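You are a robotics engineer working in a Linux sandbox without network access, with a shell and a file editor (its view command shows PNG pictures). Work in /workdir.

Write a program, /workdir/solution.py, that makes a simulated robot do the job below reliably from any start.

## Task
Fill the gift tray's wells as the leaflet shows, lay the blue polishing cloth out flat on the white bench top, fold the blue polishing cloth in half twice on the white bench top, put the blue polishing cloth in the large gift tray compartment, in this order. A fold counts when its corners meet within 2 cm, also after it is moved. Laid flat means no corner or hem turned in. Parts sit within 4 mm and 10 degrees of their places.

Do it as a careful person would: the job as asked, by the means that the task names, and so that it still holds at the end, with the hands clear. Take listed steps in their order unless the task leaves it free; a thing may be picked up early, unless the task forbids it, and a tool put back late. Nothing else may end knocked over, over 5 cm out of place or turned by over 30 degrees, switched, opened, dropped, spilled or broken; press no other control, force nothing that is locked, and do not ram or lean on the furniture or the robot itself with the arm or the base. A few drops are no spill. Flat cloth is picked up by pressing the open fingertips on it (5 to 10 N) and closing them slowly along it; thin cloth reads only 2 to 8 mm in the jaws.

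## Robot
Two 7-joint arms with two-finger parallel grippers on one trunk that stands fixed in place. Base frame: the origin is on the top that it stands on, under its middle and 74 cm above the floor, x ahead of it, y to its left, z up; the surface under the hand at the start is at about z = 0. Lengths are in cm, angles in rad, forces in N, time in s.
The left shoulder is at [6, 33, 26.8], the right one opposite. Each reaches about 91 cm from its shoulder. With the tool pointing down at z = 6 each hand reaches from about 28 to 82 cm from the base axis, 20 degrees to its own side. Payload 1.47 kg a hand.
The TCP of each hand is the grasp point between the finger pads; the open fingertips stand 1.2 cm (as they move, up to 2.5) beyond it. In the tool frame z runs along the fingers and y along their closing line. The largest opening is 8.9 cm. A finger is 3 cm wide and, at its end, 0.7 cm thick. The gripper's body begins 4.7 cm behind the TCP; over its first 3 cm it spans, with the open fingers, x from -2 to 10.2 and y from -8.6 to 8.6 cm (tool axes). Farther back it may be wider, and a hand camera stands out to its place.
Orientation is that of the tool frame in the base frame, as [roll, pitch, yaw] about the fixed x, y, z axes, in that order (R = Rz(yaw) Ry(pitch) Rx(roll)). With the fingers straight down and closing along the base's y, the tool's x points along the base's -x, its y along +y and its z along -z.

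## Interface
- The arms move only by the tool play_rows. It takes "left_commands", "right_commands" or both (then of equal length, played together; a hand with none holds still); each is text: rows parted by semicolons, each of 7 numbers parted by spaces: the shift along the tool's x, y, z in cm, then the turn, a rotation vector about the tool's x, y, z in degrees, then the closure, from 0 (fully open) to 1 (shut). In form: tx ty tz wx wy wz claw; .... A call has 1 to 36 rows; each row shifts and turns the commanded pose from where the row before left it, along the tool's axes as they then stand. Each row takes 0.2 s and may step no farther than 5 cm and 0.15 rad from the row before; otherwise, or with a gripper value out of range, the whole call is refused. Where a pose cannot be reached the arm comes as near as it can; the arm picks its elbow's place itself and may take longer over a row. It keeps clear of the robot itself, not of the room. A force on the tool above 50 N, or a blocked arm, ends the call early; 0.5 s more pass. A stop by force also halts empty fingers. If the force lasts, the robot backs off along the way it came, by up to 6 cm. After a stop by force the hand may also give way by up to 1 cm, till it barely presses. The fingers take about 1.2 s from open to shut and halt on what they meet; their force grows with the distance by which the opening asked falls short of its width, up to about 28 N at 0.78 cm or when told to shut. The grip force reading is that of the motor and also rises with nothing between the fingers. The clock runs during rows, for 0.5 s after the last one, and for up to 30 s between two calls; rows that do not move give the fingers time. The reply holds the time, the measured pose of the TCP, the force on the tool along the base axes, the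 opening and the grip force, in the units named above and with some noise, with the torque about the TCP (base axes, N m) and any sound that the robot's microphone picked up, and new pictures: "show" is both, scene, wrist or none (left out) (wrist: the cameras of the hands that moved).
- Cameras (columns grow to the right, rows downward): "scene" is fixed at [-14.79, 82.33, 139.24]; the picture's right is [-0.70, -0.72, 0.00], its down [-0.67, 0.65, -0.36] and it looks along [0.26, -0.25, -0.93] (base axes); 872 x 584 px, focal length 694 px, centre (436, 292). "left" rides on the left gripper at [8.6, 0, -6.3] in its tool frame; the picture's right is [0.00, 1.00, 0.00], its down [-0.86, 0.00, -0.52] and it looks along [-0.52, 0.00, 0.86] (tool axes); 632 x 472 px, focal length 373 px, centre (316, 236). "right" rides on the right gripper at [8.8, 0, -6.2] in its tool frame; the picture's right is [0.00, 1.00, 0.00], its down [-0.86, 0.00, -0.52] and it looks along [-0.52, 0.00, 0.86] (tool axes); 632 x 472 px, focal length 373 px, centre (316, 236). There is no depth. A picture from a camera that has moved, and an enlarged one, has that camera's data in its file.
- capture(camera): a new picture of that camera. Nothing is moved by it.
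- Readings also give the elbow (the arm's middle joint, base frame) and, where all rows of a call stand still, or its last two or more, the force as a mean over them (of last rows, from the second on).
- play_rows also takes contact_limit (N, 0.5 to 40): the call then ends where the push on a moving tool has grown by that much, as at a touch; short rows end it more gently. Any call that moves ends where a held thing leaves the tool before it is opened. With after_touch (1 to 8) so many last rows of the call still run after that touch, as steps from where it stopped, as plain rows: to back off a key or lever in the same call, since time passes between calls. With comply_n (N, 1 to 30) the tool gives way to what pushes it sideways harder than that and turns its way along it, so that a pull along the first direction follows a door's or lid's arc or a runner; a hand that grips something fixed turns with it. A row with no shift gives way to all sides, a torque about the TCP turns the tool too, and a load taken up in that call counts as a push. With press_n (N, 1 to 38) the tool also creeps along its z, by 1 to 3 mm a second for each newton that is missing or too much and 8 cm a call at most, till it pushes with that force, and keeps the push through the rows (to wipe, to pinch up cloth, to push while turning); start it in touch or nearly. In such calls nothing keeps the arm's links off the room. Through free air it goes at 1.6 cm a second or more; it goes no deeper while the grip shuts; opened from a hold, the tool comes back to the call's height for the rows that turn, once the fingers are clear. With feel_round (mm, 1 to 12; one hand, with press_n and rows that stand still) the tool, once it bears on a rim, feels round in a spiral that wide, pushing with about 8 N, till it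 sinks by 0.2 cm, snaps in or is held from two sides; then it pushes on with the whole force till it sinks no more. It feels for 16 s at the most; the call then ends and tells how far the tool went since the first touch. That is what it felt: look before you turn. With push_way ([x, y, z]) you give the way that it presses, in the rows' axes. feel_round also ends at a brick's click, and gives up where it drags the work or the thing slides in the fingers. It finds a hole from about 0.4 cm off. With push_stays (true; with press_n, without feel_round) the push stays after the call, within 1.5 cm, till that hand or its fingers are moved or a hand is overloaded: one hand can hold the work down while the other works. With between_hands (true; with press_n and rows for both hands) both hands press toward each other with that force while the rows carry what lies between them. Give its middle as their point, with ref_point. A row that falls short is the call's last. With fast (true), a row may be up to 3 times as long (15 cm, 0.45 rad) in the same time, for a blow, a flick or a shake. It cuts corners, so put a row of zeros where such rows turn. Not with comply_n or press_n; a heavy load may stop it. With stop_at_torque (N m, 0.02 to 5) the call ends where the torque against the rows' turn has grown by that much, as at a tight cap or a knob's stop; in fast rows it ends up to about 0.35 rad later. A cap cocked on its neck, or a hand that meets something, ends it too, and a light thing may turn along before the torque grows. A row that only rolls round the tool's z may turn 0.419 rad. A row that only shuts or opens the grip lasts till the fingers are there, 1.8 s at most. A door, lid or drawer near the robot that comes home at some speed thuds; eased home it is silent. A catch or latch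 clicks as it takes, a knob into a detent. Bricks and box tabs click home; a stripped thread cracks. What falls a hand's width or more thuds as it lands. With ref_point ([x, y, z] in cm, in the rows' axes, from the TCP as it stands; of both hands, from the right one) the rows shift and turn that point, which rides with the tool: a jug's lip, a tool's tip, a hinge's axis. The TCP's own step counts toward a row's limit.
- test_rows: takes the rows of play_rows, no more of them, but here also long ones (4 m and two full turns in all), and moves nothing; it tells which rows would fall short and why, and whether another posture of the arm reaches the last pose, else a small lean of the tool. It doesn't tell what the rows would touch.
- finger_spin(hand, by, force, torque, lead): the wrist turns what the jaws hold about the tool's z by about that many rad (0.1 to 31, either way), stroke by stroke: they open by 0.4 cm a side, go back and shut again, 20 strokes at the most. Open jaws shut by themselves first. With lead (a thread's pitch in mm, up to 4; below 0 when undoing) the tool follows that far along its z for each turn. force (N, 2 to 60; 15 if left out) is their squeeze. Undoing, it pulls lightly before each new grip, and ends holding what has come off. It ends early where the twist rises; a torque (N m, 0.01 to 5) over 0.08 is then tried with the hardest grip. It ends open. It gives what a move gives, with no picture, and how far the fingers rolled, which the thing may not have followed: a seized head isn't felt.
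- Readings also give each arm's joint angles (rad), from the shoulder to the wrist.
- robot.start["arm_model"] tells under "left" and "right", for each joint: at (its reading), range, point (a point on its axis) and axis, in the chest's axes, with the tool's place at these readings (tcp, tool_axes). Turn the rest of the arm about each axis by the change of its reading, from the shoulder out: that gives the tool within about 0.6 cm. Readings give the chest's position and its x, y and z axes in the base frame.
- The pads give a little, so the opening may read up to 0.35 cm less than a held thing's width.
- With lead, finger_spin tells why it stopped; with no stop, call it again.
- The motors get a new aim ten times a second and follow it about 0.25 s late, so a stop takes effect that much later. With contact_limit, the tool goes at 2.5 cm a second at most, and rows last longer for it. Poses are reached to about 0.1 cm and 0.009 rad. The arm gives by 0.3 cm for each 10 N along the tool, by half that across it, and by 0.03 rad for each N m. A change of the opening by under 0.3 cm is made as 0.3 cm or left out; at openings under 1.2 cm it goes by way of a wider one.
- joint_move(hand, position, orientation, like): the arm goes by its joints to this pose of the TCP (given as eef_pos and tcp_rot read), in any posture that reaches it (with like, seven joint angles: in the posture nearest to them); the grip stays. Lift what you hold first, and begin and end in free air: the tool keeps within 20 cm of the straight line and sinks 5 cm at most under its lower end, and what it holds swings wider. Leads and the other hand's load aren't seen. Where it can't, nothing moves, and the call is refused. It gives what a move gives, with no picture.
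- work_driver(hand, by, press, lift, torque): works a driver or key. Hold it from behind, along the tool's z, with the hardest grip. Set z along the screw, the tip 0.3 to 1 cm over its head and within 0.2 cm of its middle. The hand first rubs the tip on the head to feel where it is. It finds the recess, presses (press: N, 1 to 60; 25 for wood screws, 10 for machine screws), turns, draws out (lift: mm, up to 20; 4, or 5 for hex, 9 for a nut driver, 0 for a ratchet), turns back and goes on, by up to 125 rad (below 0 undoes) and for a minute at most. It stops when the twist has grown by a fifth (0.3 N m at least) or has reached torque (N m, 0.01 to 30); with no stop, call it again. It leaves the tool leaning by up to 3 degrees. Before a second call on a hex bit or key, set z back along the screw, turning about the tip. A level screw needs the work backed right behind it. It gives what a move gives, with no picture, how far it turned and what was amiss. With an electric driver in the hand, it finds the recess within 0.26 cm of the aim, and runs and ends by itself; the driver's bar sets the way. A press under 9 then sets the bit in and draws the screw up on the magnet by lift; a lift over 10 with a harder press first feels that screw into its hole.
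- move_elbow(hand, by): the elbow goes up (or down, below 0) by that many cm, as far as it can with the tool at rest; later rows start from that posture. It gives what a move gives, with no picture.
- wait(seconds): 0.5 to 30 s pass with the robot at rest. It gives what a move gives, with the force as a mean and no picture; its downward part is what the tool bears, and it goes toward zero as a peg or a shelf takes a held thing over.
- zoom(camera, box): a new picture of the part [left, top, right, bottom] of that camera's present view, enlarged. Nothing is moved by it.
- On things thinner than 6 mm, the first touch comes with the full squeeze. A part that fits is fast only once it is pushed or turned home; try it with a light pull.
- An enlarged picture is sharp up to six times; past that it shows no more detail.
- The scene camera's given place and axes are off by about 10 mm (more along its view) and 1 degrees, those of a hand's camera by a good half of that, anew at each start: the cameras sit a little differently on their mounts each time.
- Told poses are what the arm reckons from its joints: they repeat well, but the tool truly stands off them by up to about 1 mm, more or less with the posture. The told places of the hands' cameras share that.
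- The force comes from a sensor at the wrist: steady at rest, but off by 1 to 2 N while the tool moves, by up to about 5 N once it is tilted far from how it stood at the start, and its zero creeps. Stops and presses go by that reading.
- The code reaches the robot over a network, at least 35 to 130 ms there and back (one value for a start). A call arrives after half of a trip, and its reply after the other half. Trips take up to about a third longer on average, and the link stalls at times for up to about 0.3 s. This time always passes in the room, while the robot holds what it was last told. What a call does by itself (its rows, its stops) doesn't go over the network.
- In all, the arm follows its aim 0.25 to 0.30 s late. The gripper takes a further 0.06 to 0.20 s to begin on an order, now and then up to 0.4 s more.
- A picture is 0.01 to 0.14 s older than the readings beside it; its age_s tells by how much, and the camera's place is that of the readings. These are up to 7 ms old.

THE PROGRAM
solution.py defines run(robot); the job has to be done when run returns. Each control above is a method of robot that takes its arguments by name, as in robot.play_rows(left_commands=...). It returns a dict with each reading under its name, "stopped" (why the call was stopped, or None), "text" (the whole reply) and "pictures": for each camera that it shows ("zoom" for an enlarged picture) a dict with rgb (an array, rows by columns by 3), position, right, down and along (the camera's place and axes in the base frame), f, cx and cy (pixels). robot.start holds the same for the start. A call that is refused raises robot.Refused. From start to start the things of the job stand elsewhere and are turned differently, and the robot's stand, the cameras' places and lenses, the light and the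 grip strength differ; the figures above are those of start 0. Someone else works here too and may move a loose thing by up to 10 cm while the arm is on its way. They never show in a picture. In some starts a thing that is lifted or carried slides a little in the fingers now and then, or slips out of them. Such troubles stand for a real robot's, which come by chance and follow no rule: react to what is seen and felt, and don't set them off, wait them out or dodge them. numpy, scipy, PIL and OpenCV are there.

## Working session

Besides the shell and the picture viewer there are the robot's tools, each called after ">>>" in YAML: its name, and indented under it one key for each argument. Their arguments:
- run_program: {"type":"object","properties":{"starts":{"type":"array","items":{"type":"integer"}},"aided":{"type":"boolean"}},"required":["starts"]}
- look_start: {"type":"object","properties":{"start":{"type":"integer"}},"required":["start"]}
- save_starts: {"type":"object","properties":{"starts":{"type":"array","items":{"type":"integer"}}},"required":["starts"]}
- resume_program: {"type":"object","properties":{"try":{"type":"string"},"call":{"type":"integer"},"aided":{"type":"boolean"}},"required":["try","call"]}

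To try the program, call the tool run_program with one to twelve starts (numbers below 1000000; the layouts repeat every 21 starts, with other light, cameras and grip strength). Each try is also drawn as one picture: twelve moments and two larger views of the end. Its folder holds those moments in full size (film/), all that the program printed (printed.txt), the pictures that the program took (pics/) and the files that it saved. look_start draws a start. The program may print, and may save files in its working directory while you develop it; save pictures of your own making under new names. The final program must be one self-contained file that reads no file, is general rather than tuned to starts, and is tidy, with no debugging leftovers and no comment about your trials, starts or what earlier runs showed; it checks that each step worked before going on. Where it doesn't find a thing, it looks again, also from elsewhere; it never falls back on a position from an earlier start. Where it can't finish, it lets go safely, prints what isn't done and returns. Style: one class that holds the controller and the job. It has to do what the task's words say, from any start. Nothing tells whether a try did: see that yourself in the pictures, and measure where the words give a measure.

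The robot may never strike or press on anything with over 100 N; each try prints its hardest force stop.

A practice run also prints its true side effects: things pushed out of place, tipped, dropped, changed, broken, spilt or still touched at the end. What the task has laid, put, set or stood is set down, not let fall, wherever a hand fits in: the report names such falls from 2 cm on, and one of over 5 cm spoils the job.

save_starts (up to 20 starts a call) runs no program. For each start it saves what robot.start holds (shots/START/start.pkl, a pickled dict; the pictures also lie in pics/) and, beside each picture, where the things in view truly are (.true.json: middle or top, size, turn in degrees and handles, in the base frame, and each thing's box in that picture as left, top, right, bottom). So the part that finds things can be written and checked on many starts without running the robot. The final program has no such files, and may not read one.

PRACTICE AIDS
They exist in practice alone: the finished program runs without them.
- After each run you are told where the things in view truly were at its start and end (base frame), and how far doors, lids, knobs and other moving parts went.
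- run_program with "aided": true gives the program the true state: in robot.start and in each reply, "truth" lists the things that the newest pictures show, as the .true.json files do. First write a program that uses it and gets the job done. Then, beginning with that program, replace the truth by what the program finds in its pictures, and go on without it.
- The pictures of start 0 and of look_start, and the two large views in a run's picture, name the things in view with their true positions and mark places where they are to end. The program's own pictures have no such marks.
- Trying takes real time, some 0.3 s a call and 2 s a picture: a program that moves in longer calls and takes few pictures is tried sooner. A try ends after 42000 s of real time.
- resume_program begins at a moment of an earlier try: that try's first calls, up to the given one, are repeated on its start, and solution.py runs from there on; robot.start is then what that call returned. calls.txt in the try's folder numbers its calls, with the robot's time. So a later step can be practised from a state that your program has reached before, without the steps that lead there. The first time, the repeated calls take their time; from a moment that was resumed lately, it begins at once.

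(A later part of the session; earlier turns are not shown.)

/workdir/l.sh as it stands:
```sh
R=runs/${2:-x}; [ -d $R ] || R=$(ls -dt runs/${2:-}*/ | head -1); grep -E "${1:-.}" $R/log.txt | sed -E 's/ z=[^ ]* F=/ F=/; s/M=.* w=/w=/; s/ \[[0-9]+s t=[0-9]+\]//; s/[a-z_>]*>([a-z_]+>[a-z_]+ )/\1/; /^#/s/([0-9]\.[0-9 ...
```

View /workdir/tmp/a.png

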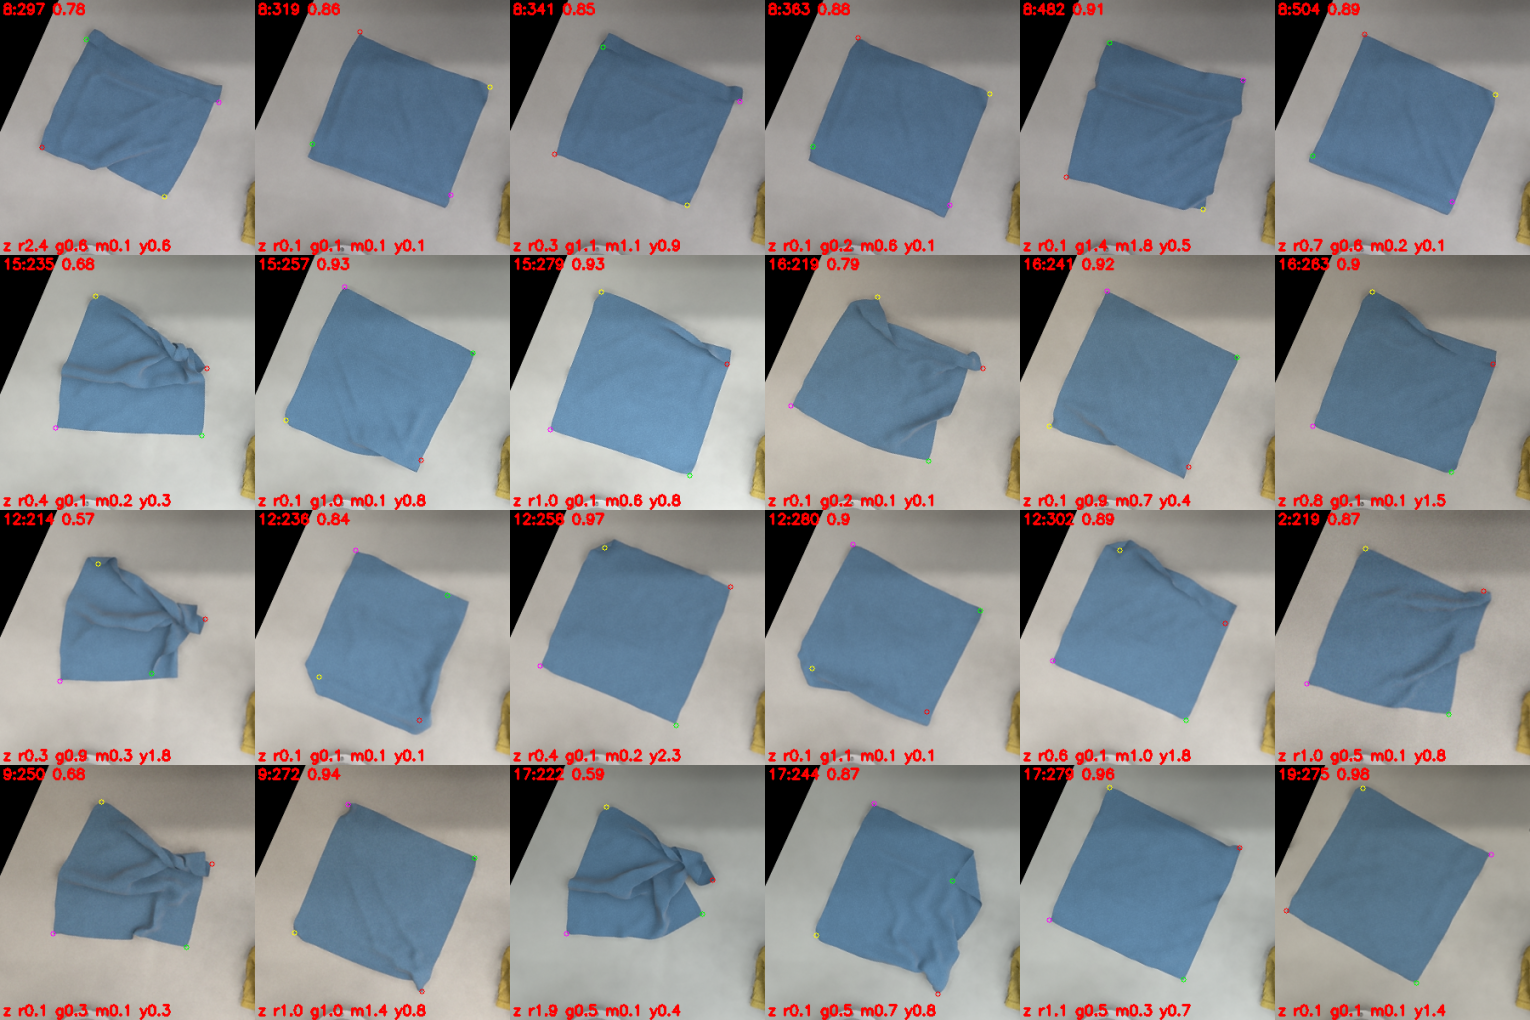

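```bash
cd /workdir && for s in 10 18; do sed -n '/see_folded/,$p' runs/078_start$s/log.txt | grep -E 'FRAME|>slide l|slide>lower' | sed -E 's/ \[[0-9]+s t=[0-9]+\] [a-z_>]*>/ /; s/ z=.*//; s/([0-9]\.[0-9])[0-9]([] ])/\1\2/g; s/blunt.*//' | tr -s ' ' | tail -14; echo; done; for s in 2 8 12; do grep -E '^#' runs/078_start$s/log.txt | grep -v cap | tail -1 | cut -c1-30; done; sh l.sh '^#(1[2-9][0-9]) |!!' 078_start11 | grep -vE 'look|go_home' | head -60
```

```text
#340 slide l [ 12.9 51.0 2.7 -89.8 -0.3 17.9]
FRAME area 0.5 mid [18.1 51.7] h -24 sides [14.4 28.9 14.1 29.3] skew 0.8 stray 1.2 
#349 lower l [ 11.3 55.3 2.6 -114.4 4.1 9.5]
#350 slide l [ -0.4 51.0 3.1 -89.7 -0. 18.2]
FRAME area 0.5 mid [14.8 51.3] h -15 sides [14.3 29.4 13.9 29.5] skew 0.3 stray 1.1 
#358 lower l [ 7.7 53.9 2.7 -105.4 3.9 14.3]
#359 slide l [ -0.3 50.9 2.9 -89.9 -0.3 17.9]
FRAME area 0.5 mid [12.3 50.9] h -10 sides [14.3 29.5 14.3 29.5] skew 0.4 stray 1.7 
#367 lower l [ 5.2 52.8 2.7 -99.7 2.6 16.4]
#368 slide l [ -0.4 50.9 2.8 -89.9 -0.1 18.3]
FRAME area 0.5 mid [ 9. 50.5] h -3 sides [14.2 29.5 14.4 29.8] skew 0.1 stray 1.8 
#376 lower l [ 1.7 51.6 2.7 -93.4 1.1 17.9]
#377 slide l [ -0.4 50.9 2.8 -90.0 -0.1 18.2]
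FRAME area 0.5 mid [ 7.2 50.2] h 0 sides [14.4 29.9 14.4 28.5] skew 1.2 stray 1.0 

#308 slide l [ -0.4 48.5 2.9 -89.7 -0.5 22.9]
FRAME area 0.2 mid [ 0.1 47.9] h -6 sides [14.7 15.0 13.0 14.1] skew 1.9 stray 1.0 
#322 lower l [ -0.1 48.9 2.9 -96.2 2.3 22.5]
#323 slide l [ -0.3 48.6 2.8 -90.3 0.0 22.8 ]
FRAME area 0.2 mid [ 0.1 47.7] h -5 sides [15.1 14.9 12.4 13.7] skew 2.3 stray 1.4 
#337 lower l [ -0.2 48.8 2.9 -94.7 1.7 22.9]
#338 slide l [ -0.3 48.5 2.8 -90.0 -0.2 22.6]
FRAME area 0.2 mid [ 0.1 47.1] h 6 sides [14.0 15.2 14.8 13.2] skew 1.0 stray 0.6 
#349 lower l [ -0.3 48.2 2.9 -84.5 -2.3 23.4]
#350 slide l [ -0.3 48.5 2.8 -90. 0.0 23.3]
FRAME area 0.2 mid [ 0.0 47.8] h -5 sides [14.8 15.0 12.7 13.5] skew 1.8 stray 1.1 
#364 lower l [ -0.2 48.8 2.9 -95.1 1.7 22.6]
#365 slide l [ -0.3 48.6 2.9 -89.8 -0.1 22.9]
FRAME area 0.2 mid [ 0.0 47.3 ] h 5 sides [13.9 15.0 14.8 13.2] skew 0.9 stray 0.5 

#345 [1219s t=671] go_home>tra
#571 [3406s t=1320] stroke>lif
#541 [3493s t=1265] stroke>lif
#120 pick_up>move l [ 26.7 54.2 8.2 -135.1 0.0 0.1 ] F=[ 0.4 -0.5 -0.5] w=5.45
#121 fill_wells>pick_up l [ 26.8 54.2 3.7 -135.1 0.2 -0.3] F=[ 0.1 -0.7 -0.2] w=5.45
#122 pick_up>move l [ 26.7 54.2 3.5 -134.6 -0.3 0.1 ] F=[ 0.1 -0.2 -0.5] w=5.45
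#123 pick_up>grip l [ 26.7 54.2 3.5 -134.6 -0.3 0.1 ] F=[ 0.1 -0.4 -0.1] w=3.8
#126 fill_wells>pick_up l [ 26.8 54.3 8.2 -135.1 0.1 0.1] F=[ 0. -0.2 -0.9] w=3.8
#127 deliver>carry l [ 21.4 76.0 8.2 -146.0 0.1 0.3] F=[ 0.4 -0.1 -1. ] w=3.14
 !! stopped in row 8 (left hand): the held thing left the tool; the commanded pose is now the measured one
#128 let_go>grip l [ 21.4 76.0 8.2 -146.0 0.0 0.1] F=[ 0. -0.4 -0.8] w=4.52
#129 let_go>move l [ 21.4 76. 8.6 -146.0 0.0 0.1] F=[ 0.1 -0.3 -0.1] w=4.52
#132 travel>move l [ 32.0 58.1 24.0 -135.0 -0.0 0.2] F=[ 0. -0.3 -0.8] w=4.52
#133 travel>move l [ 37.4 68.4 8.1 -30.2 -0.0 0.1] F=[ 0.5 -0.2 -0.6] w=5.51
#136 pick_up>move l [ 35.6 69.5 8.2 -29.7 -0.0 -0.3] F=[ 0.5 -0.1 -0.7] w=5.51
#137 fill_wells>pick_up l [ 35.7 69.5 3.6 -29.7 -0.0 0.0] F=[ 0.2 -0.3 -0.5] w=5.51
#138 pick_up>move l [ 35.7 69.5 3.6 -30.2 0.4 0.1] F=[ 0.3 -0.4 -0.5] w=5.51
#139 pick_up>grip l [ 35.6 69.5 3.6 -30.2 0.4 0.1] F=[-0.1 -0.3 -0.4] w=3.93
#142 fill_wells>pick_up l [ 35.6 69.4 8.2 -29.7 -0.1 0.0] F=[ 0.5 -0.5 -0.3] w=3.93
#143 deliver>carry l [ 19.7 83.3 8.2 -149.9 -0.0 0.0] F=[ 0.4 -0.4 -1.5] w=3.93
#146 insert>move l [ 21.8 84.4 5.6 -149.9 -0.0 -0.0] F=[ 0.1 -0.6 -0.6] w=3.93
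#147 insert>move l [ 21.8 84.5 5.6 -149.9 0.0 -0.0] F=[ 0.1 -0.4 -1.1] w=3.93
#148 insert>lower l [ 21.8 84.5 4.2 -149.9 0.0 -0.0] F=[ 0.3 -0.6 0. ] w=3.93
#149 let_go>grip l [ 21.9 84.4 4.1 -149.9 -0.0 0.0] F=[ 0.9 -1.8 -0.7] w=4.49
#150 let_go>move l [ 21.8 84.5 8.8 -149.9 -0.0 -0.0] F=[ 0.1 -0.4 -0.6] w=4.52
#151 deliver>move l [ 19.6 83.2 10.9 -150.0 0.4 0.0] F=[-0.1 -0.3 -0.4] w=4.52
#154 travel>move l [ 31.9 58.0 24.1 -135.0 -0.3 -0.0] F=[ 0.3 -0.2 -0.7] w=4.52
#156 travel>move l [ 21.9 69.9 32. 0.1 -21.6 0.2] F=[ 0.6 -0.5 -0.8] w=8.88
#159 travel>move l [ 32.1 51.9 34.0 -89.8 -0.0 -18.2] F=[ 0.1 -0.5 -0.4] w=8.88
#162 travel>move l [ 20.0 83.0 33.8 -89.8 -0.0 -17.7 ] F=[ 0.3 -0.7 -0.8] w=8.88
#165 travel>move l [ 20.9 67.7 8.6 -135.0 0.0 0.1 ] F=[ 0. -0.7 0. ] w=5.48
#168 travel>move l [ 31.9 58.0 23.9 -135.0 0.0 -0.0] F=[-0.2 -0.5 -0.6] w=5.48
#169 travel>move l [ 22.0 69.9 32.0 -0.1 -22. 0.0] F=[ 0.1 -0.6 -0.4] w=8.88
#172 travel>move l [ 32. 52.0 34.0 -90.2 -0.2 -17.9] F=[ 0. -0.2 -0.4] w=8.88
#175 travel>move l [ 19.9 82.9 34.1 -90.2 0.4 -18.2] F=[-0.1 -0.8 -0.9] w=8.88
#178 travel>move l [ 20.2 69.3 8.6 -149.8 -0.1 -0.0] F=[-0.8 -0.7 -0.3] w=5.48
#181 travel>move l [ 31.8 58.1 23.9 -134.9 0.0 0.1] F=[ 0.2 -0.3 -0.4] w=5.48
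#182 travel>move l [ 22.0 69.8 31.9 -0.1 -22.2 -0.0] F=[ 0.4 -0.3 -0.5] w=8.88
#185 travel>move l [ 32.1 51.9 34. -89.9 0.3 -17.8] F=[ 0.1 -0.4 -0.2] w=8.88
#188 travel>move l [ 20.1 83.0 34.0 -90.0 -0.2 -18.2] F=[ 0.2 -0.5 -0.4] w=8.88
#191 travel>move l [ 21.0 67.9 8.7 -135.0 0.2 -0.0] F=[ 0. -0.2 -0.7] w=5.48
#194 travel>move l [ 31.7 58.0 24.0 -135.3 0.0 0.1] F=[ 0.1 -0.3 -0.1] w=5.48
#195 travel>move l [ 21.9 69.9 32.0 0.2 -22.2 -0.4] F=[ 0.3 0. -0.2] w=8.88
#198 travel>move l [ 32.0 52.0 34.0 -89.8 0.1 -17.9] F=[ 0.6 0. -0.5] w=8.88
 !! RAISE the ring couldn't be seated run>run>work><lambda>>fill_wells
```

```bash
cd /workdir && ls && wc -l src/*.py && cat mk.sh && cat src/00_head.py src/10_geom.py
```

```text
__pycache__
dev
l.sh
mk.sh
montage.py
pics
runs
s.sh
shots
solution.py
src
src_077
start0
tab.py
tmp
v.sh
   72 src/00_head.py
  120 src/10_geom.py
  255 src/20_vis.py
  192 src/30_core.py
   87 src/40_look.py
  212 src/50_parts.py
  231 src/60_cloth.py
  110 src/70_fold.py
   42 src/80_job.py
 1321 total
cat src/[0-8]*.py dev/dbg.py "$@" > solution.py; python3 -m py_compile solution.py
"""Pack a gift set: seat six parts in the tray, then spread, fold and stow the cloth.

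Lengths are in cm and angles in degrees. A hand pose is the vector
[x, y, z, yaw, lean_x, lean_y]: yaw is the heading that the hand's camera looks along,
and lean is the way and the angle by which the wrist leans from upright.
"""
from contextlib import suppress
from types import SimpleNamespace

import cv2
import numpy as np
from scipy.optimize import least_squares
from scipy.spatial.transform import Rotation

STEPS = ["filling the wells", "laying the cloth out flat", "folding it twice", "putting it in the large compartment"]

# The robot.
LEFT, RIGHT = "left", "right"
OTHER = {LEFT: RIGHT, RIGHT: LEFT}
SHOULDER = {LEFT: np.array([6.0, 33.0, 26.8]), RIGHT: np.array([6.0, -33.0, 26.8])}
LINKS = np.array([[0, 0, 0], [0, 0, 0], [0, 0, 29.3], [5.25, 0, 0], [-7.75, 0, 34.26], [0, 0, 0], [-7.6, 0, 9.7], [0, 0, 14.98]])
JOINT_SENSE = {LEFT: np.array([-1, 1, -1, 1, -1, 1, -1]), RIGHT: np.ones(7)}
JOINT_RANGE = np.array([[-3.0, -2.0, -3.0, 0.6, -3.0, -1.6, -2.9], [3.0, 2.0, 3.0, 3.15, 3.0, 3.0, 2.9]])
ARM_SPHERES = [  # link, centre in that link's frame, radius
    [3, 0, -2, 0, 7.5], [3, -7.75, -2, 1.3, 6.0], [3, -7.75, 0, 8.3, 5.2], [3, -7.75, 0, 12, 5.0],
    [4, 0, 0, -19, 5.0], [4, 0, -1, -16, 4.8], [4, 0, -2, -13, 4.8], [4, 0, -3.5, -10, 4.7], [4, 0, -5, -7, 4.6],
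    [4, 0, -5, -3.5, 4.6], [4, 0, -5, 0, 4.6], [5, 0, 0, 0, 4.8], [5, -3.8, 0, 0, 4.6],
    [7, 0, 0, -27, 4.4], [7, 0, 0, -23.5, 4.4], [7, 0, 0, -20, 4.4], [7, 0, 0, -16, 4.4],
    [7, 0, -2, -11, 4.0], [7, 0, 2, -11, 4.0], [7, 5.5, 0, -10, 1.5], [7, 8.7, 0, -6.3, 2.3], [7, 10, 0, -8.4, 2.4]]
OPEN = 8.9

# The fixed room: walls and the window sill that overhangs the bench.
BACK_WALL_X, SIDE_WALL_Y, FRONT_EDGE_X = 63.6, 103.0, -4.4
SILL = np.array([[42.0, -200.0, 36.3], [70.0, 29.7, 39.6]])

# The leaflet's dark drawings, as [leftward, up its slope] from the middle of its foot.
LEAFLET_SLOPE = np.array([0.454, 0.0, 0.891])
LEAFLET_DRAWINGS = np.array([[[11.5, 12.9], [4.4, 11.0], [8.5, 1.5], [15.8, 4.0]],
                             [[-6.8, 11.7], [-13.1, 11.7], [-13.1, 1.3], [-6.8, 1.3]],
                             [[14.3, 24.2], [8.7, 22.8], [12.2, 14.6], [17.8, 16.2]]])

# The tray, in its own frame: x points from the large compartment to the wells.
TRAY_HALF, TRAY_RIM, FOAM_TOP, TRAY_FLOOR = np.array([16.25, 10.0]), 2.2, 1.52, 0.45
COMPARTMENT = np.array([-6.25, 0.0])

# The leaflet's plan in the order of its steps: the part, its well's middle and half its width.
WELLS = [SimpleNamespace(kind=kind, xy=np.array(xy), half=half) for kind, xy, half in [
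    ("brooch", (12.7, -6.4), 1.87), ("phial", (12.7, 0.0), 1.37), ("pot", (12.7, 6.4), 2.1),
    ("thimble", (6.6, 0.0), 1.04), ("ring", (6.6, 6.4), 2.1), ("ring", (6.6, -6.4), 2.1)]]

# Each part's size, and the [z, radius] outlines of its coloured piece and of the rest, where that may bound the colour.
PARTS = {kind: SimpleNamespace(width=width, height=height, profile=profile, rest=rest) for kind, width, height, profile, rest in [
    ("brooch", 3.6, 2.5, [[2.38, 1.2], [2.53, 1.11]], None),
    ("phial", 2.6, 5.2, [[0.0, 1.05], [3.2, 1.27]], [[3.82, 0.92], [5.1, 0.95]]),
    ("pot", 4.0, 3.1, [[2.0, 1.87], [2.58, 1.95]], None),
    ("thimble", 2.0, 2.7, [[-0.2, 0.84], [2.3, 0.82]], None),
    ("ring", 4.0, 2.8, [[2.52, 2.01], [2.6, 2.01]], [[0.05, 2.0], [2.6, 2.01]])]}
GRASP_HEIGHT, CARRY_LIFT = 1.2, 4.6

# Where the hands wait and look from, and how far aside they go to look again.
HOME = {LEFT: np.array([32.0, 58.0, 24.0, -135.0, 0.0, 0.0]), RIGHT: np.array([27.0, -4.0, 26.0, -120.0, 0.0, 0.0])}
PARKED = np.array([30.0, -30.0, 24.0, -150.0, 0.0, 0.0])
SURVEY_POSES = [[22, 70, 32, 0, -22, 0], [32, 52, 34, -90, 0, -18], [20, 83, 34, -90, 0, -18]]
NUDGES = [(0.0, 0.0), (-5.0, -9.0), (6.0, -3.0)]

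# The cloth is worked in the lane: the strip of bench, as [x, y, heading], that both hands reach.
CLOTH_SIDE, OVERHANG = 28.4, 3.0
SPREAD_ROUNDS, CLOTH_TRIES = 16, 5
LANE = np.array([34.7, 25.0, -24.0])
SIDE = {LEFT: 1, RIGHT: -1}
LOOKOUTS = {LEFT: [[32, 22, 44, -114, -9, -19], [41, 38, 44, -114, -7, -15], [24, 62, 40, -90, 0, -16], [8, 72, 40, -90, 0, 0]],
            RIGHT: [[29, 23, 28, -90, 0, -10], [29, 12, 26, -255, 0, 0]]}


def unit(v):
    v = np.asarray(v, float)
    return v / np.maximum(np.linalg.norm(v, axis=-1, keepdims=True), 1e-9)


def length(v):
    return np.linalg.norm(v, axis=-1)


def heading(v):
    v = np.asarray(v, float)
    return np.degrees(np.arctan2(v[..., 1], v[..., 0]))


def toward(angle):
    return np.stack([np.cos(np.radians(angle)), np.sin(np.radians(angle))], -1)


def wrap(angle, period=360.0):
    return (angle + period / 2) % period - period / 2


def turned(points, angle):
    return np.asarray(points, float) @ np.array([toward(angle), toward(angle + 90)])


def pose_at(xy, z, yaw, lean=(0.0, 0.0)):
    return np.array([xy[0], xy[1], z, yaw, lean[0], lean[1]], float)


def raised(pose, z):
    return pose_at(pose, z, pose[3], pose[4:])


def axes_of(poses):
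    """The tool's axes (as columns) for one pose or an array of them."""
    poses = np.asarray(poses, float)
    zero = np.zeros_like(poses[..., 0])
    lean = Rotation.from_rotvec(np.stack([-poses[..., 5], poses[..., 4], zero], -1), degrees=True)
    spin = Rotation.from_rotvec(np.stack([zero, zero, poses[..., 3]], -1), degrees=True)
    return (lean * spin).as_matrix() * [-1.0, 1.0, -1.0]


def pose_of(position, axes):
    up = -axes[:, 2]
    lean = unit(up[:2]) * np.degrees(np.arctan2(length(up[:2]), up[2]))
    spin = axes_of(pose_at(position, 0, 0, lean)).T @ axes
    return pose_at(position, position[2], -heading(spin[:, 0]), lean)


def fingertip(width):
    """How far the fingertips stand beyond the TCP at this opening."""
    return np.sqrt(5.5 ** 2 - (width / 2 - 0.8) ** 2) - 2.94


def tip_pose(xy, z, yaw, lean=(0.0, 0.0), width=0.2):
    """The pose that has the middle of the fingertips at this place."""
    pose = pose_at(xy, z, yaw, lean)
    pose[:3] -= fingertip(width) * axes_of(pose)[:, 2]
    return pose


def shifted(pose, xy=(0.0, 0.0), z=0.0):
    return pose + pose_at(xy, z, 0.0)


def box_distance(points, low, high):
    """Signed distance to an axis-parallel box."""
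    beyond = np.maximum(np.asarray(low) - points, points - np.asarray(high))
    return length(np.maximum(beyond, 0)) + np.minimum(beyond.max(-1), 0)


def link_frames(hand, joints):
    """The origin and the axes of each link and, last, of the tool."""
    origin, frame = SHOULDER[hand], np.eye(3)
    origins, frames = [], []
    for index, (offset, angle) in enumerate(zip(LINKS, np.r_[joints * JOINT_SENSE[hand], np.pi])):
        c, s = np.cos(angle), np.sin(angle)
        origin = origin + frame @ offset
        frame = frame @ ([[c, 0, s], [0, 1, 0], [-s, 0, c]] if index in (1, 3, 5) else [[c, -s, 0], [s, c, 0], [0, 0, 1]])
        origins.append(origin)
        frames.append(frame)
    return np.array(origins), np.array(frames)


def sweep(hand, joints, poses, width, load):
    """Foresee the arm on its way through the poses, turning its joints as little as it can.

    Gives the spheres that cover it at each pose, and how much room its joints have left.
    """
    tip, half = fingertip(width), width / 2
    spheres = ARM_SPHERES + load
    for side in (-1, 1):
        spheres += [[7, x, side * (half + 0.3), tip - 0.5, 0.5] for x in (-1.1, 0, 1.1)]
        spheres += [[7, x, side * (half + 0.5), tip - 2.2, 0.8] for x in (-0.8, 0.8)]
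        spheres += [[7, 0, side * (half + 0.9), tip - 4.4, 1.6], [7, 0, side * (half + 2.2), tip - 7, 2.0]]
    spheres = np.array(spheres) * [1, 1, JOINT_SENSE[hand][0], 1, 1]
    link = spheres[:, 0].astype(int)
    joints = np.array(joints)
    origins, frames = link_frames(hand, joints)
    centres, room = [], []
    for pose, axes in zip(poses, axes_of(poses)):
        for _ in range(4):
            hinges = frames[range(7), :, [2, 1, 2, 1, 2, 1, 2]] * JOINT_SENSE[hand][:, None]
            jacobian = np.c_[np.cross(hinges, origins[7] - origins[:7]), 20 * hinges].T
            error = np.r_[pose[:3] - origins[7], 10 * np.cross(frames[7].T, axes.T).sum(0)]
            joints += jacobian.T @ np.linalg.solve(jacobian @ jacobian.T + 0.5 * np.eye(6), error)
            origins, frames = link_frames(hand, joints)
            short = length(pose[:3] - origins[7])
            if short < 0.2:
                break
        centres.append(origins[link] + np.einsum("nij,nj->ni", frames[link], spheres[:, 1:4]))
        room.append(-short if short > 0.5 else 12 * min(*(joints - JOINT_RANGE[0]), *(JOINT_RANGE[1] - joints)))
    return SimpleNamespace(centres=np.array(centres), radii=spheres[:, 4], room=np.array(room), joints=joints)


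def in_lane(along, across=0.0):
    return LANE[:2] + turned([along, across], LANE[2])
```

```bash
cd /workdir && cat src/30_core.py src/40_look.py
```

```text
class GiftPacker:
    """The two-arm controller and the job. A step that can't go on raises RuntimeError."""

    def __init__(self, robot):
        self.robot = robot
        self.now = dict(robot.start)
        self.opening = {hand: self.now[hand + "_width"] for hand in SHOULDER}
        self.mount = {hand: np.zeros(7) for hand in SHOULDER}
        self.load = {hand: [] for hand in SHOULDER}
        self.white = {}
        self.tray = None
        self.leaflet = None
        self.clutter = {}
        self.loose = []
        self.filled = set()
        self.done = 0
        self.random = np.random.default_rng(0)

    # ------------------------------------------------------------------ motion

    def pose(self, hand):
        """The measured pose, its yaw counted the way the last joint is wound."""
        axes = Rotation.from_euler("xyz", self.now[hand + "_tcp_rot"]).as_matrix()
        pose = pose_of(self.now[hand + "_eef_pos"], axes)
        spin = np.degrees(self.now[hand + "_joint angles"][6]) * (1 if hand == LEFT else -1)
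        near = heading(pose[:2] - SHOULDER[hand][:2]) - 180 + spin
        pose[3] = near + wrap(pose[3] - near)
        return pose

    def width(self, hand):
        return self.now[hand + "_width"]

    @staticmethod
    def unwound(hand, pose):
        """The same pose with the yaw that lies within the last joint's range."""
        middle = heading(pose[:2] - SHOULDER[hand][:2]) - 180
        return pose_at(pose, pose[2], middle + wrap(pose[3] - middle), pose[4:])

    @staticmethod
    def steps(waypoints, step=4.0, turn=7.5):
        """Poses along straight legs, the first left out. A waypoint may hold a pose per hand."""
        poses = []
        for a, b in zip(waypoints, waypoints[1:]):
            change = np.asarray(b) - a
            count = max(1, np.ceil(length(change[..., :3]).max() / step), np.ceil(length(change[..., 3:]).max() / turn))
            poses.extend(np.linspace(a, b, int(count) + 1)[1:])
        return np.array(poses)

    def room_distance(self, points):
        """Distance from points to the furniture, the robot's columns and the things on the bench."""
        flat = points[..., :2]
        gaps = [BACK_WALL_X - points[..., 0], SIDE_WALL_Y - points[..., 1], box_distance(points, *SILL) - 0.5,
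                length(flat) - 4.5]
        girth = np.interp(points[..., 2], [2, 4, 7, 15], [6.8, 5.8, 5.8, 7.3])
        gaps += [np.maximum(length(flat - shoulder[:2]) - girth, points[..., 2] - 30) for shoulder in SHOULDER.values()]
        if self.leaflet is not None:
            local = turned(flat - self.leaflet[:2], -self.leaflet[2])
            face = 0.454 * points[..., 2] - 0.891 * local[..., 0]
            beyond = np.stack([face, abs(local[..., 1]) - 21.0, points[..., 2] - 26.5], -1)
            gaps.append(box_distance(beyond, -1e3, 0) - 0.3)
        return np.min(gaps, 0)

    def clutter_distance(self, points, ignore=()):
        """Distance from points to the tray and to the loose things, each a set of upright cylinders."""
        gaps = [np.full(points.shape[:-1], 99.0)]
        if self.tray is not None and "tray" not in ignore:
            local = np.dstack([turned(points[..., :2] - self.tray[:2], -self.tray[2]), points[..., 2]])
            gaps.append(box_distance(local, [*-TRAY_HALF, -9], [*TRAY_HALF, TRAY_RIM]))
        upright = [(part.kind, part.xy, part.floor) for part in self.loose if "parts" not in ignore]
        upright += [(WELLS[index].kind, self.on_tray(WELLS[index].xy), TRAY_FLOOR) for index in self.filled]
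        cylinders = [[*xy, PARTS[kind].width * (0.62 if kind == "brooch" else 0.5), floor + PARTS[kind].height]
                     for kind, xy, floor in upright]
        cylinders += [row for name, rows in self.clutter.items() if name not in ignore for row in rows]
        if cylinders:
            x, y, radius, height = np.transpose(cylinders)
            low = points[..., 2] < height.max() + 8
            near = points[low][:, None]
            distance = np.maximum(length(near[..., :2] - np.c_[x, y]) - radius, near[..., 2] - height)
            gaps[0][low] = distance.min(1)
        return np.min(gaps, 0)

    def on_tray(self, local):
        return self.tray[:2] + turned(local, self.tray[2])

    def margins(self, paths, width=None, ignore=()):
        """The room that the arms have at each pose of their paths; below zero it can't be taken."""
        arms = {hand: sweep(hand, self.now[hand + "_joint angles"], paths.get(hand, [self.pose(hand)]),
                            width if width and hand in paths else self.width(hand), self.load[hand]) for hand in SHOULDER}
        left, right = arms.values()
        apart = length(left.centres[:, :, None] - right.centres[:, None]) - left.radii[:, None] - right.radii
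        gaps = [apart.min((1, 2))]
        for arm in map(arms.get, paths):
            distance = np.minimum(self.room_distance(arm.centres), self.clutter_distance(arm.centres, ignore))
            sill = (box_distance(arm.centres, *SILL) - arm.radii - 0.5).min(1)
            gaps += [arm.room, (distance - arm.radii).min(1), 3 * sill]
        return np.min(gaps, 0)

    def margin(self, ways, width=None, ignore=()):
        """The least room along each hand's waypoints, not counting the way to the first."""
        waypoints = np.stack(list(ways.values()), 1)
        lead = self.steps([np.array([self.pose(hand) for hand in ways]), waypoints[0]], 8.0, 25.0)
        poses = np.array([*lead, *self.steps(waypoints, 1.5)])
        return self.margins(dict(zip(ways, poses.swapaxes(0, 1))), width, ignore)[len(lead) - 1:].min()

    def play(self, paths, openings=None, **options):
        """Run the hands through equally many poses. Tells whether the rows were stopped."""
        rows = {}
        for hand, poses in paths.items():
            poses = np.vstack([self.pose(hand), poses])
            axes = axes_of(poses)
            shifts = np.einsum("nij,ni->nj", axes[:-1], np.diff(poses[:, :3], axis=0))
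            turns = Rotation.from_matrix(axes[:-1].transpose(0, 2, 1) @ axes[1:]).as_rotvec(degrees=True)
            asked = np.broadcast_to(self.opening[hand] if openings is None else openings, len(shifts))
            self.opening[hand] = asked[-1]
            table = np.c_[shifts, turns, np.clip(1 - asked / OPEN, 0, 1)]
            rows[hand + "_commands"] = [" ".join(f"{value:.4f}" for value in row) for row in table]
        for first in range(0, len(shifts), 36):
            commands = {key: ";".join(lines[first:first + 36]) for key, lines in rows.items()}
            self.now.update(self.robot.play_rows(**commands, **options))
            if self.now["stopped"]:
                return True
        return False

    def follow(self, paths, openings=None):
        """Play paths that should meet nothing, and check that the hands arrived."""
        if self.play(paths, openings):
            raise RuntimeError(self.now["stopped"])
        for hand, poses in paths.items():
            if length(self.pose(hand)[:3] - poses[-1][:3]) > 1.5:
                raise RuntimeError(f"the {hand} hand fell short of its goal")

    def move(self, hand, *waypoints, step=3.0, opening=None):
        self.follow({hand: self.steps([self.pose(hand), *waypoints], step)}, opening)

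    def grip(self, hand, opening, rows=1, **options):
        openings = np.linspace(self.opening[hand], opening, rows + 1)[1:]
        self.play({hand: np.tile(self.pose(hand), (rows, 1))}, openings, **options)

    def rest(self, seconds=0.5):
        self.now.update(self.robot.wait(seconds=seconds))

    def route(self, hand, goal, width, ignore=()):
        """Waypoints through free air: the plainest way if it is clear, else one bent until it is."""
        start, base = self.pose(hand), SHOULDER[hand][:2]

        def rated(vias):
            margins = self.margins({hand: self.steps([start, start, *vias, goal], 1.5)}, width, ignore)
            ramp = 0.12 * np.arange(len(margins)) - 0.4
            wanted = np.minimum(1.2, np.minimum(margins[0] + ramp, max(margins[-1], 0.3) + ramp[::-1]))
            return SimpleNamespace(vias=vias, lack=(np.maximum(wanted - margins, 0) ** 2).sum(),
                                   passable=margins.min() > min(-0.3, margins[0] - 0.2, max(margins[-1], -0.7) - 0.1))

        bearing = (heading(start[:2] - base) + heading(goal[:2] - base)) / 2
        hub = base + 29.0 * toward(bearing) if hand == LEFT else [28.0, (start[1] + goal[1]) / 2]
        aside = turned(unit(goal[:2] - start[:2]), 90)
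        plain = [[]] + [[shifted((start + goal) / 2, by * aside)] for by in (5, -5, 10, -10)]
        for z in sorted({max(start[2], goal[2], floor) for floor in (0.0, 14.0, 22.0, 30.0)}):
            plain += [[raised(start, z), raised(goal, z)],
                      [raised(start, z), pose_at(hub, z, (start[3] + goal[3]) / 2), raised(goal, z)]]
        plain += [[raised(start, max(start[2], 12)), pose_at(hub, 18, (start[3] + goal[3]) / 2), raised(goal, max(goal[2], 12))]]
        best = None
        for option in map(rated, plain):
            if best is None or option.lack < best.lack:
                best = option
            if best.lack < 0.05:
                break
        for _ in range(400):
            if best.lack < 0.05:
                break
            vias = np.array(best.vias) if len(best.vias) else np.linspace(start, goal, 5)[1:-1]
            vias[self.random.integers(len(vias))] += self.random.normal(0, [2, 2, 2.5, 10, 6, 6]) * self.random.uniform(0.3, 1.5)
            vias[:, 2] = np.maximum(vias[:, 2], min(start[2], goal[2]))
            best = min(best, rated(vias), key=lambda option: option.lack)
        if not best.passable:
            raise RuntimeError(f"no clear way for the {hand} hand")
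        return [*best.vias, goal]

    def travel(self, hand, goal, opening=None, ignore=(), step=4.5):
        way = self.route(hand, goal, self.width(hand) if opening is None else opening, ignore)
        self.move(hand, *way, step=step, opening=opening)

    def go_home(self, hand):
        """Go to the waiting place and there undo the twist that the upper arm has gathered."""
        home = HOME[hand]
        self.travel(hand, home)
        if abs(self.now[hand + "_joint angles"][2]) > 0.2:
            joints = [np.radians(heading(home[:2] - SHOULDER[hand][:2])) * JOINT_SENSE[hand][0], -0.3, 0.0, 2.3, 0.0, 1.1, 0.0]
            self.now.update(self.robot.joint_move(
                hand=hand, position=home[:3].tolist(), orientation=Rotation.from_matrix(axes_of(home)).as_euler("xyz").tolist(),
                like=sweep(hand, joints, np.tile(home, (3, 1)), OPEN, []).joints.tolist()))

    # ------------------------------------------------------------------ seeing

    def view_of(self, hand, picture):
        """A picture's camera, its colour contrasts and the pixels that the fingers leave clear."""
        image = cv2.GaussianBlur(picture["rgb"].astype(np.float32), (0, 0), 0.8)
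        grey = image.min(2)
        white = self.white.setdefault(hand, np.median(image[grey > np.percentile(grey, 60)], 0))
        r, g, b = (image * white.mean() / white).transpose(2, 0, 1)
        view = SimpleNamespace(
            origin=np.array(picture["position"]), axes=np.array([picture[key] for key in ("right", "down", "along")]).T,
            focal=picture["f"], centre=np.array([picture["cx"], picture["cy"]]), mount=self.mount[hand],
            red=contrast(r, g), yellow=contrast(g, b), blue=contrast(b, r), light=g / np.percentile(grey, 85))
        pose, half, tip = self.pose(hand), self.width(hand) / 2, fingertip(self.width(hand))
        fingers = np.zeros(grey.shape, np.uint8)
        for side in (-1, 1):
            box = [[x, side * (half + y), tip - z] for x in (-1.7, 1.7) for y, z in [(-0.3, -0.3), (1.2, -0.3), (-0.3, 7), (3.5, 6)]]
            corners = to_pixels(view, pose[:3] + box @ axes_of(pose).T)
            cv2.fillConvexPoly(fingers, cv2.convexHull(corners.astype(np.int32)), 1)
        view.clear = fingers == 0
        return view

    def look(self, hand):
        self.rest()
        return self.view_of(hand, self.robot.capture(camera=hand)["pictures"][hand])

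    def calibrate(self, views):
        """Find how the left camera sits on its mount, and the tray, from the wells seen from all sides."""
        sightings = well_sightings(views, self.tray, WELLS)
        if len({id(view) for view, _, _ in sightings}) < 4:
            return False
        fit = robust_fit(lambda x: np.r_[well_errors(sightings, x[:3], x[3:]), 0.05 * x[3:]], np.r_[self.tray, np.zeros(7)])
        if np.percentile(abs(fit.fun), 80) > 0.1:
            return False
        self.tray, self.mount[LEFT][:] = fit.x[:3], fit.x[3:]
        return True

    def track_tray(self, view, well):
        """Set the tray's place right by an empty well. Tells whether that was seen about where it should be."""
        sightings = well_sightings([view], self.tray, [well])
        if not sightings:
            return False
        fit = robust_fit(lambda xy: well_errors(sightings, np.r_[xy, self.tray[2]]), self.tray[:2])
        if np.percentile(abs(fit.fun), 80) > 0.1 or length(fit.x - self.tray[:2]) > 1.5:
            return False
        self.tray[:2] = fit.x
        return True

    def floor_at(self, xy):
        """The height that a part at this place stands on."""
        local = turned(xy - self.tray[:2], -self.tray[2])
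        return TRAY_FLOOR if (abs(local) < TRAY_HALF).all() else 0.0

    def parts_in(self, view, kinds=PARTS, floor=None):
        """The upright parts that a view shows, on the bench or the tray unless their floor is given."""
        found = []
        for kind in kinds:
            shape = PARTS[kind]
            for pixels in outlines(view, *part_colour(view, kind), convex=kind != "phial"):
                flat = to_level(view, pixels, 2.2 + (floor or 0.0))
                xy = flat.mean(0)
                sight = np.linspace([*xy, 2.2 + (floor or 0.0)], view.origin, 30)
                on_bench = xy[0] > FRONT_EDGE_X and self.room_distance(sight).min() > 0.3
                if not (on_bench and 0.12 < area(flat) / shape.width ** 2 < 2.0 and stands_out(view, kind, pixels)):
                    continue
                z = self.floor_at(xy) if floor is None else floor
                fit = robust_fit(lambda place: part_errors(view, shape, pixels, place, z), xy)
                error = np.percentile(abs(fit.fun), 75)
                if error < 0.13 + 0.001 * length(sight[0] - view.origin):
                    turn = brooch_heading(view, fit.x, z) if kind == "brooch" else None
                    found.append(SimpleNamespace(kind=kind, xy=fit.x, floor=z, turn=turn))
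        return found

    def take_stock(self, view):
        """Note the parts in view as seated or loose. Gives the loose ones."""
        fresh = []
        for part in self.parts_in(view, {well.kind for index, well in enumerate(WELLS) if index not in self.filled}):
            seats = {index for index, well in enumerate(WELLS)
                     if well.kind == part.kind and length(self.on_tray(well.xy) - part.xy) < 0.45}
            self.filled |= seats
            if not seats:
                fresh.append(part)
        # A glint of gold on a larger part can pass for a thimble.
        larger = [part for part in fresh + self.loose if part.kind != "thimble"]
        fresh = [part for part in fresh if part.kind != "thimble" or all(length(part.xy - other.xy) > 2.4 for other in larger)]
        self.loose = fresh + [old for old in self.loose if all(length(old.xy - new.xy) > 2.0 for new in fresh)]
        return fresh
```

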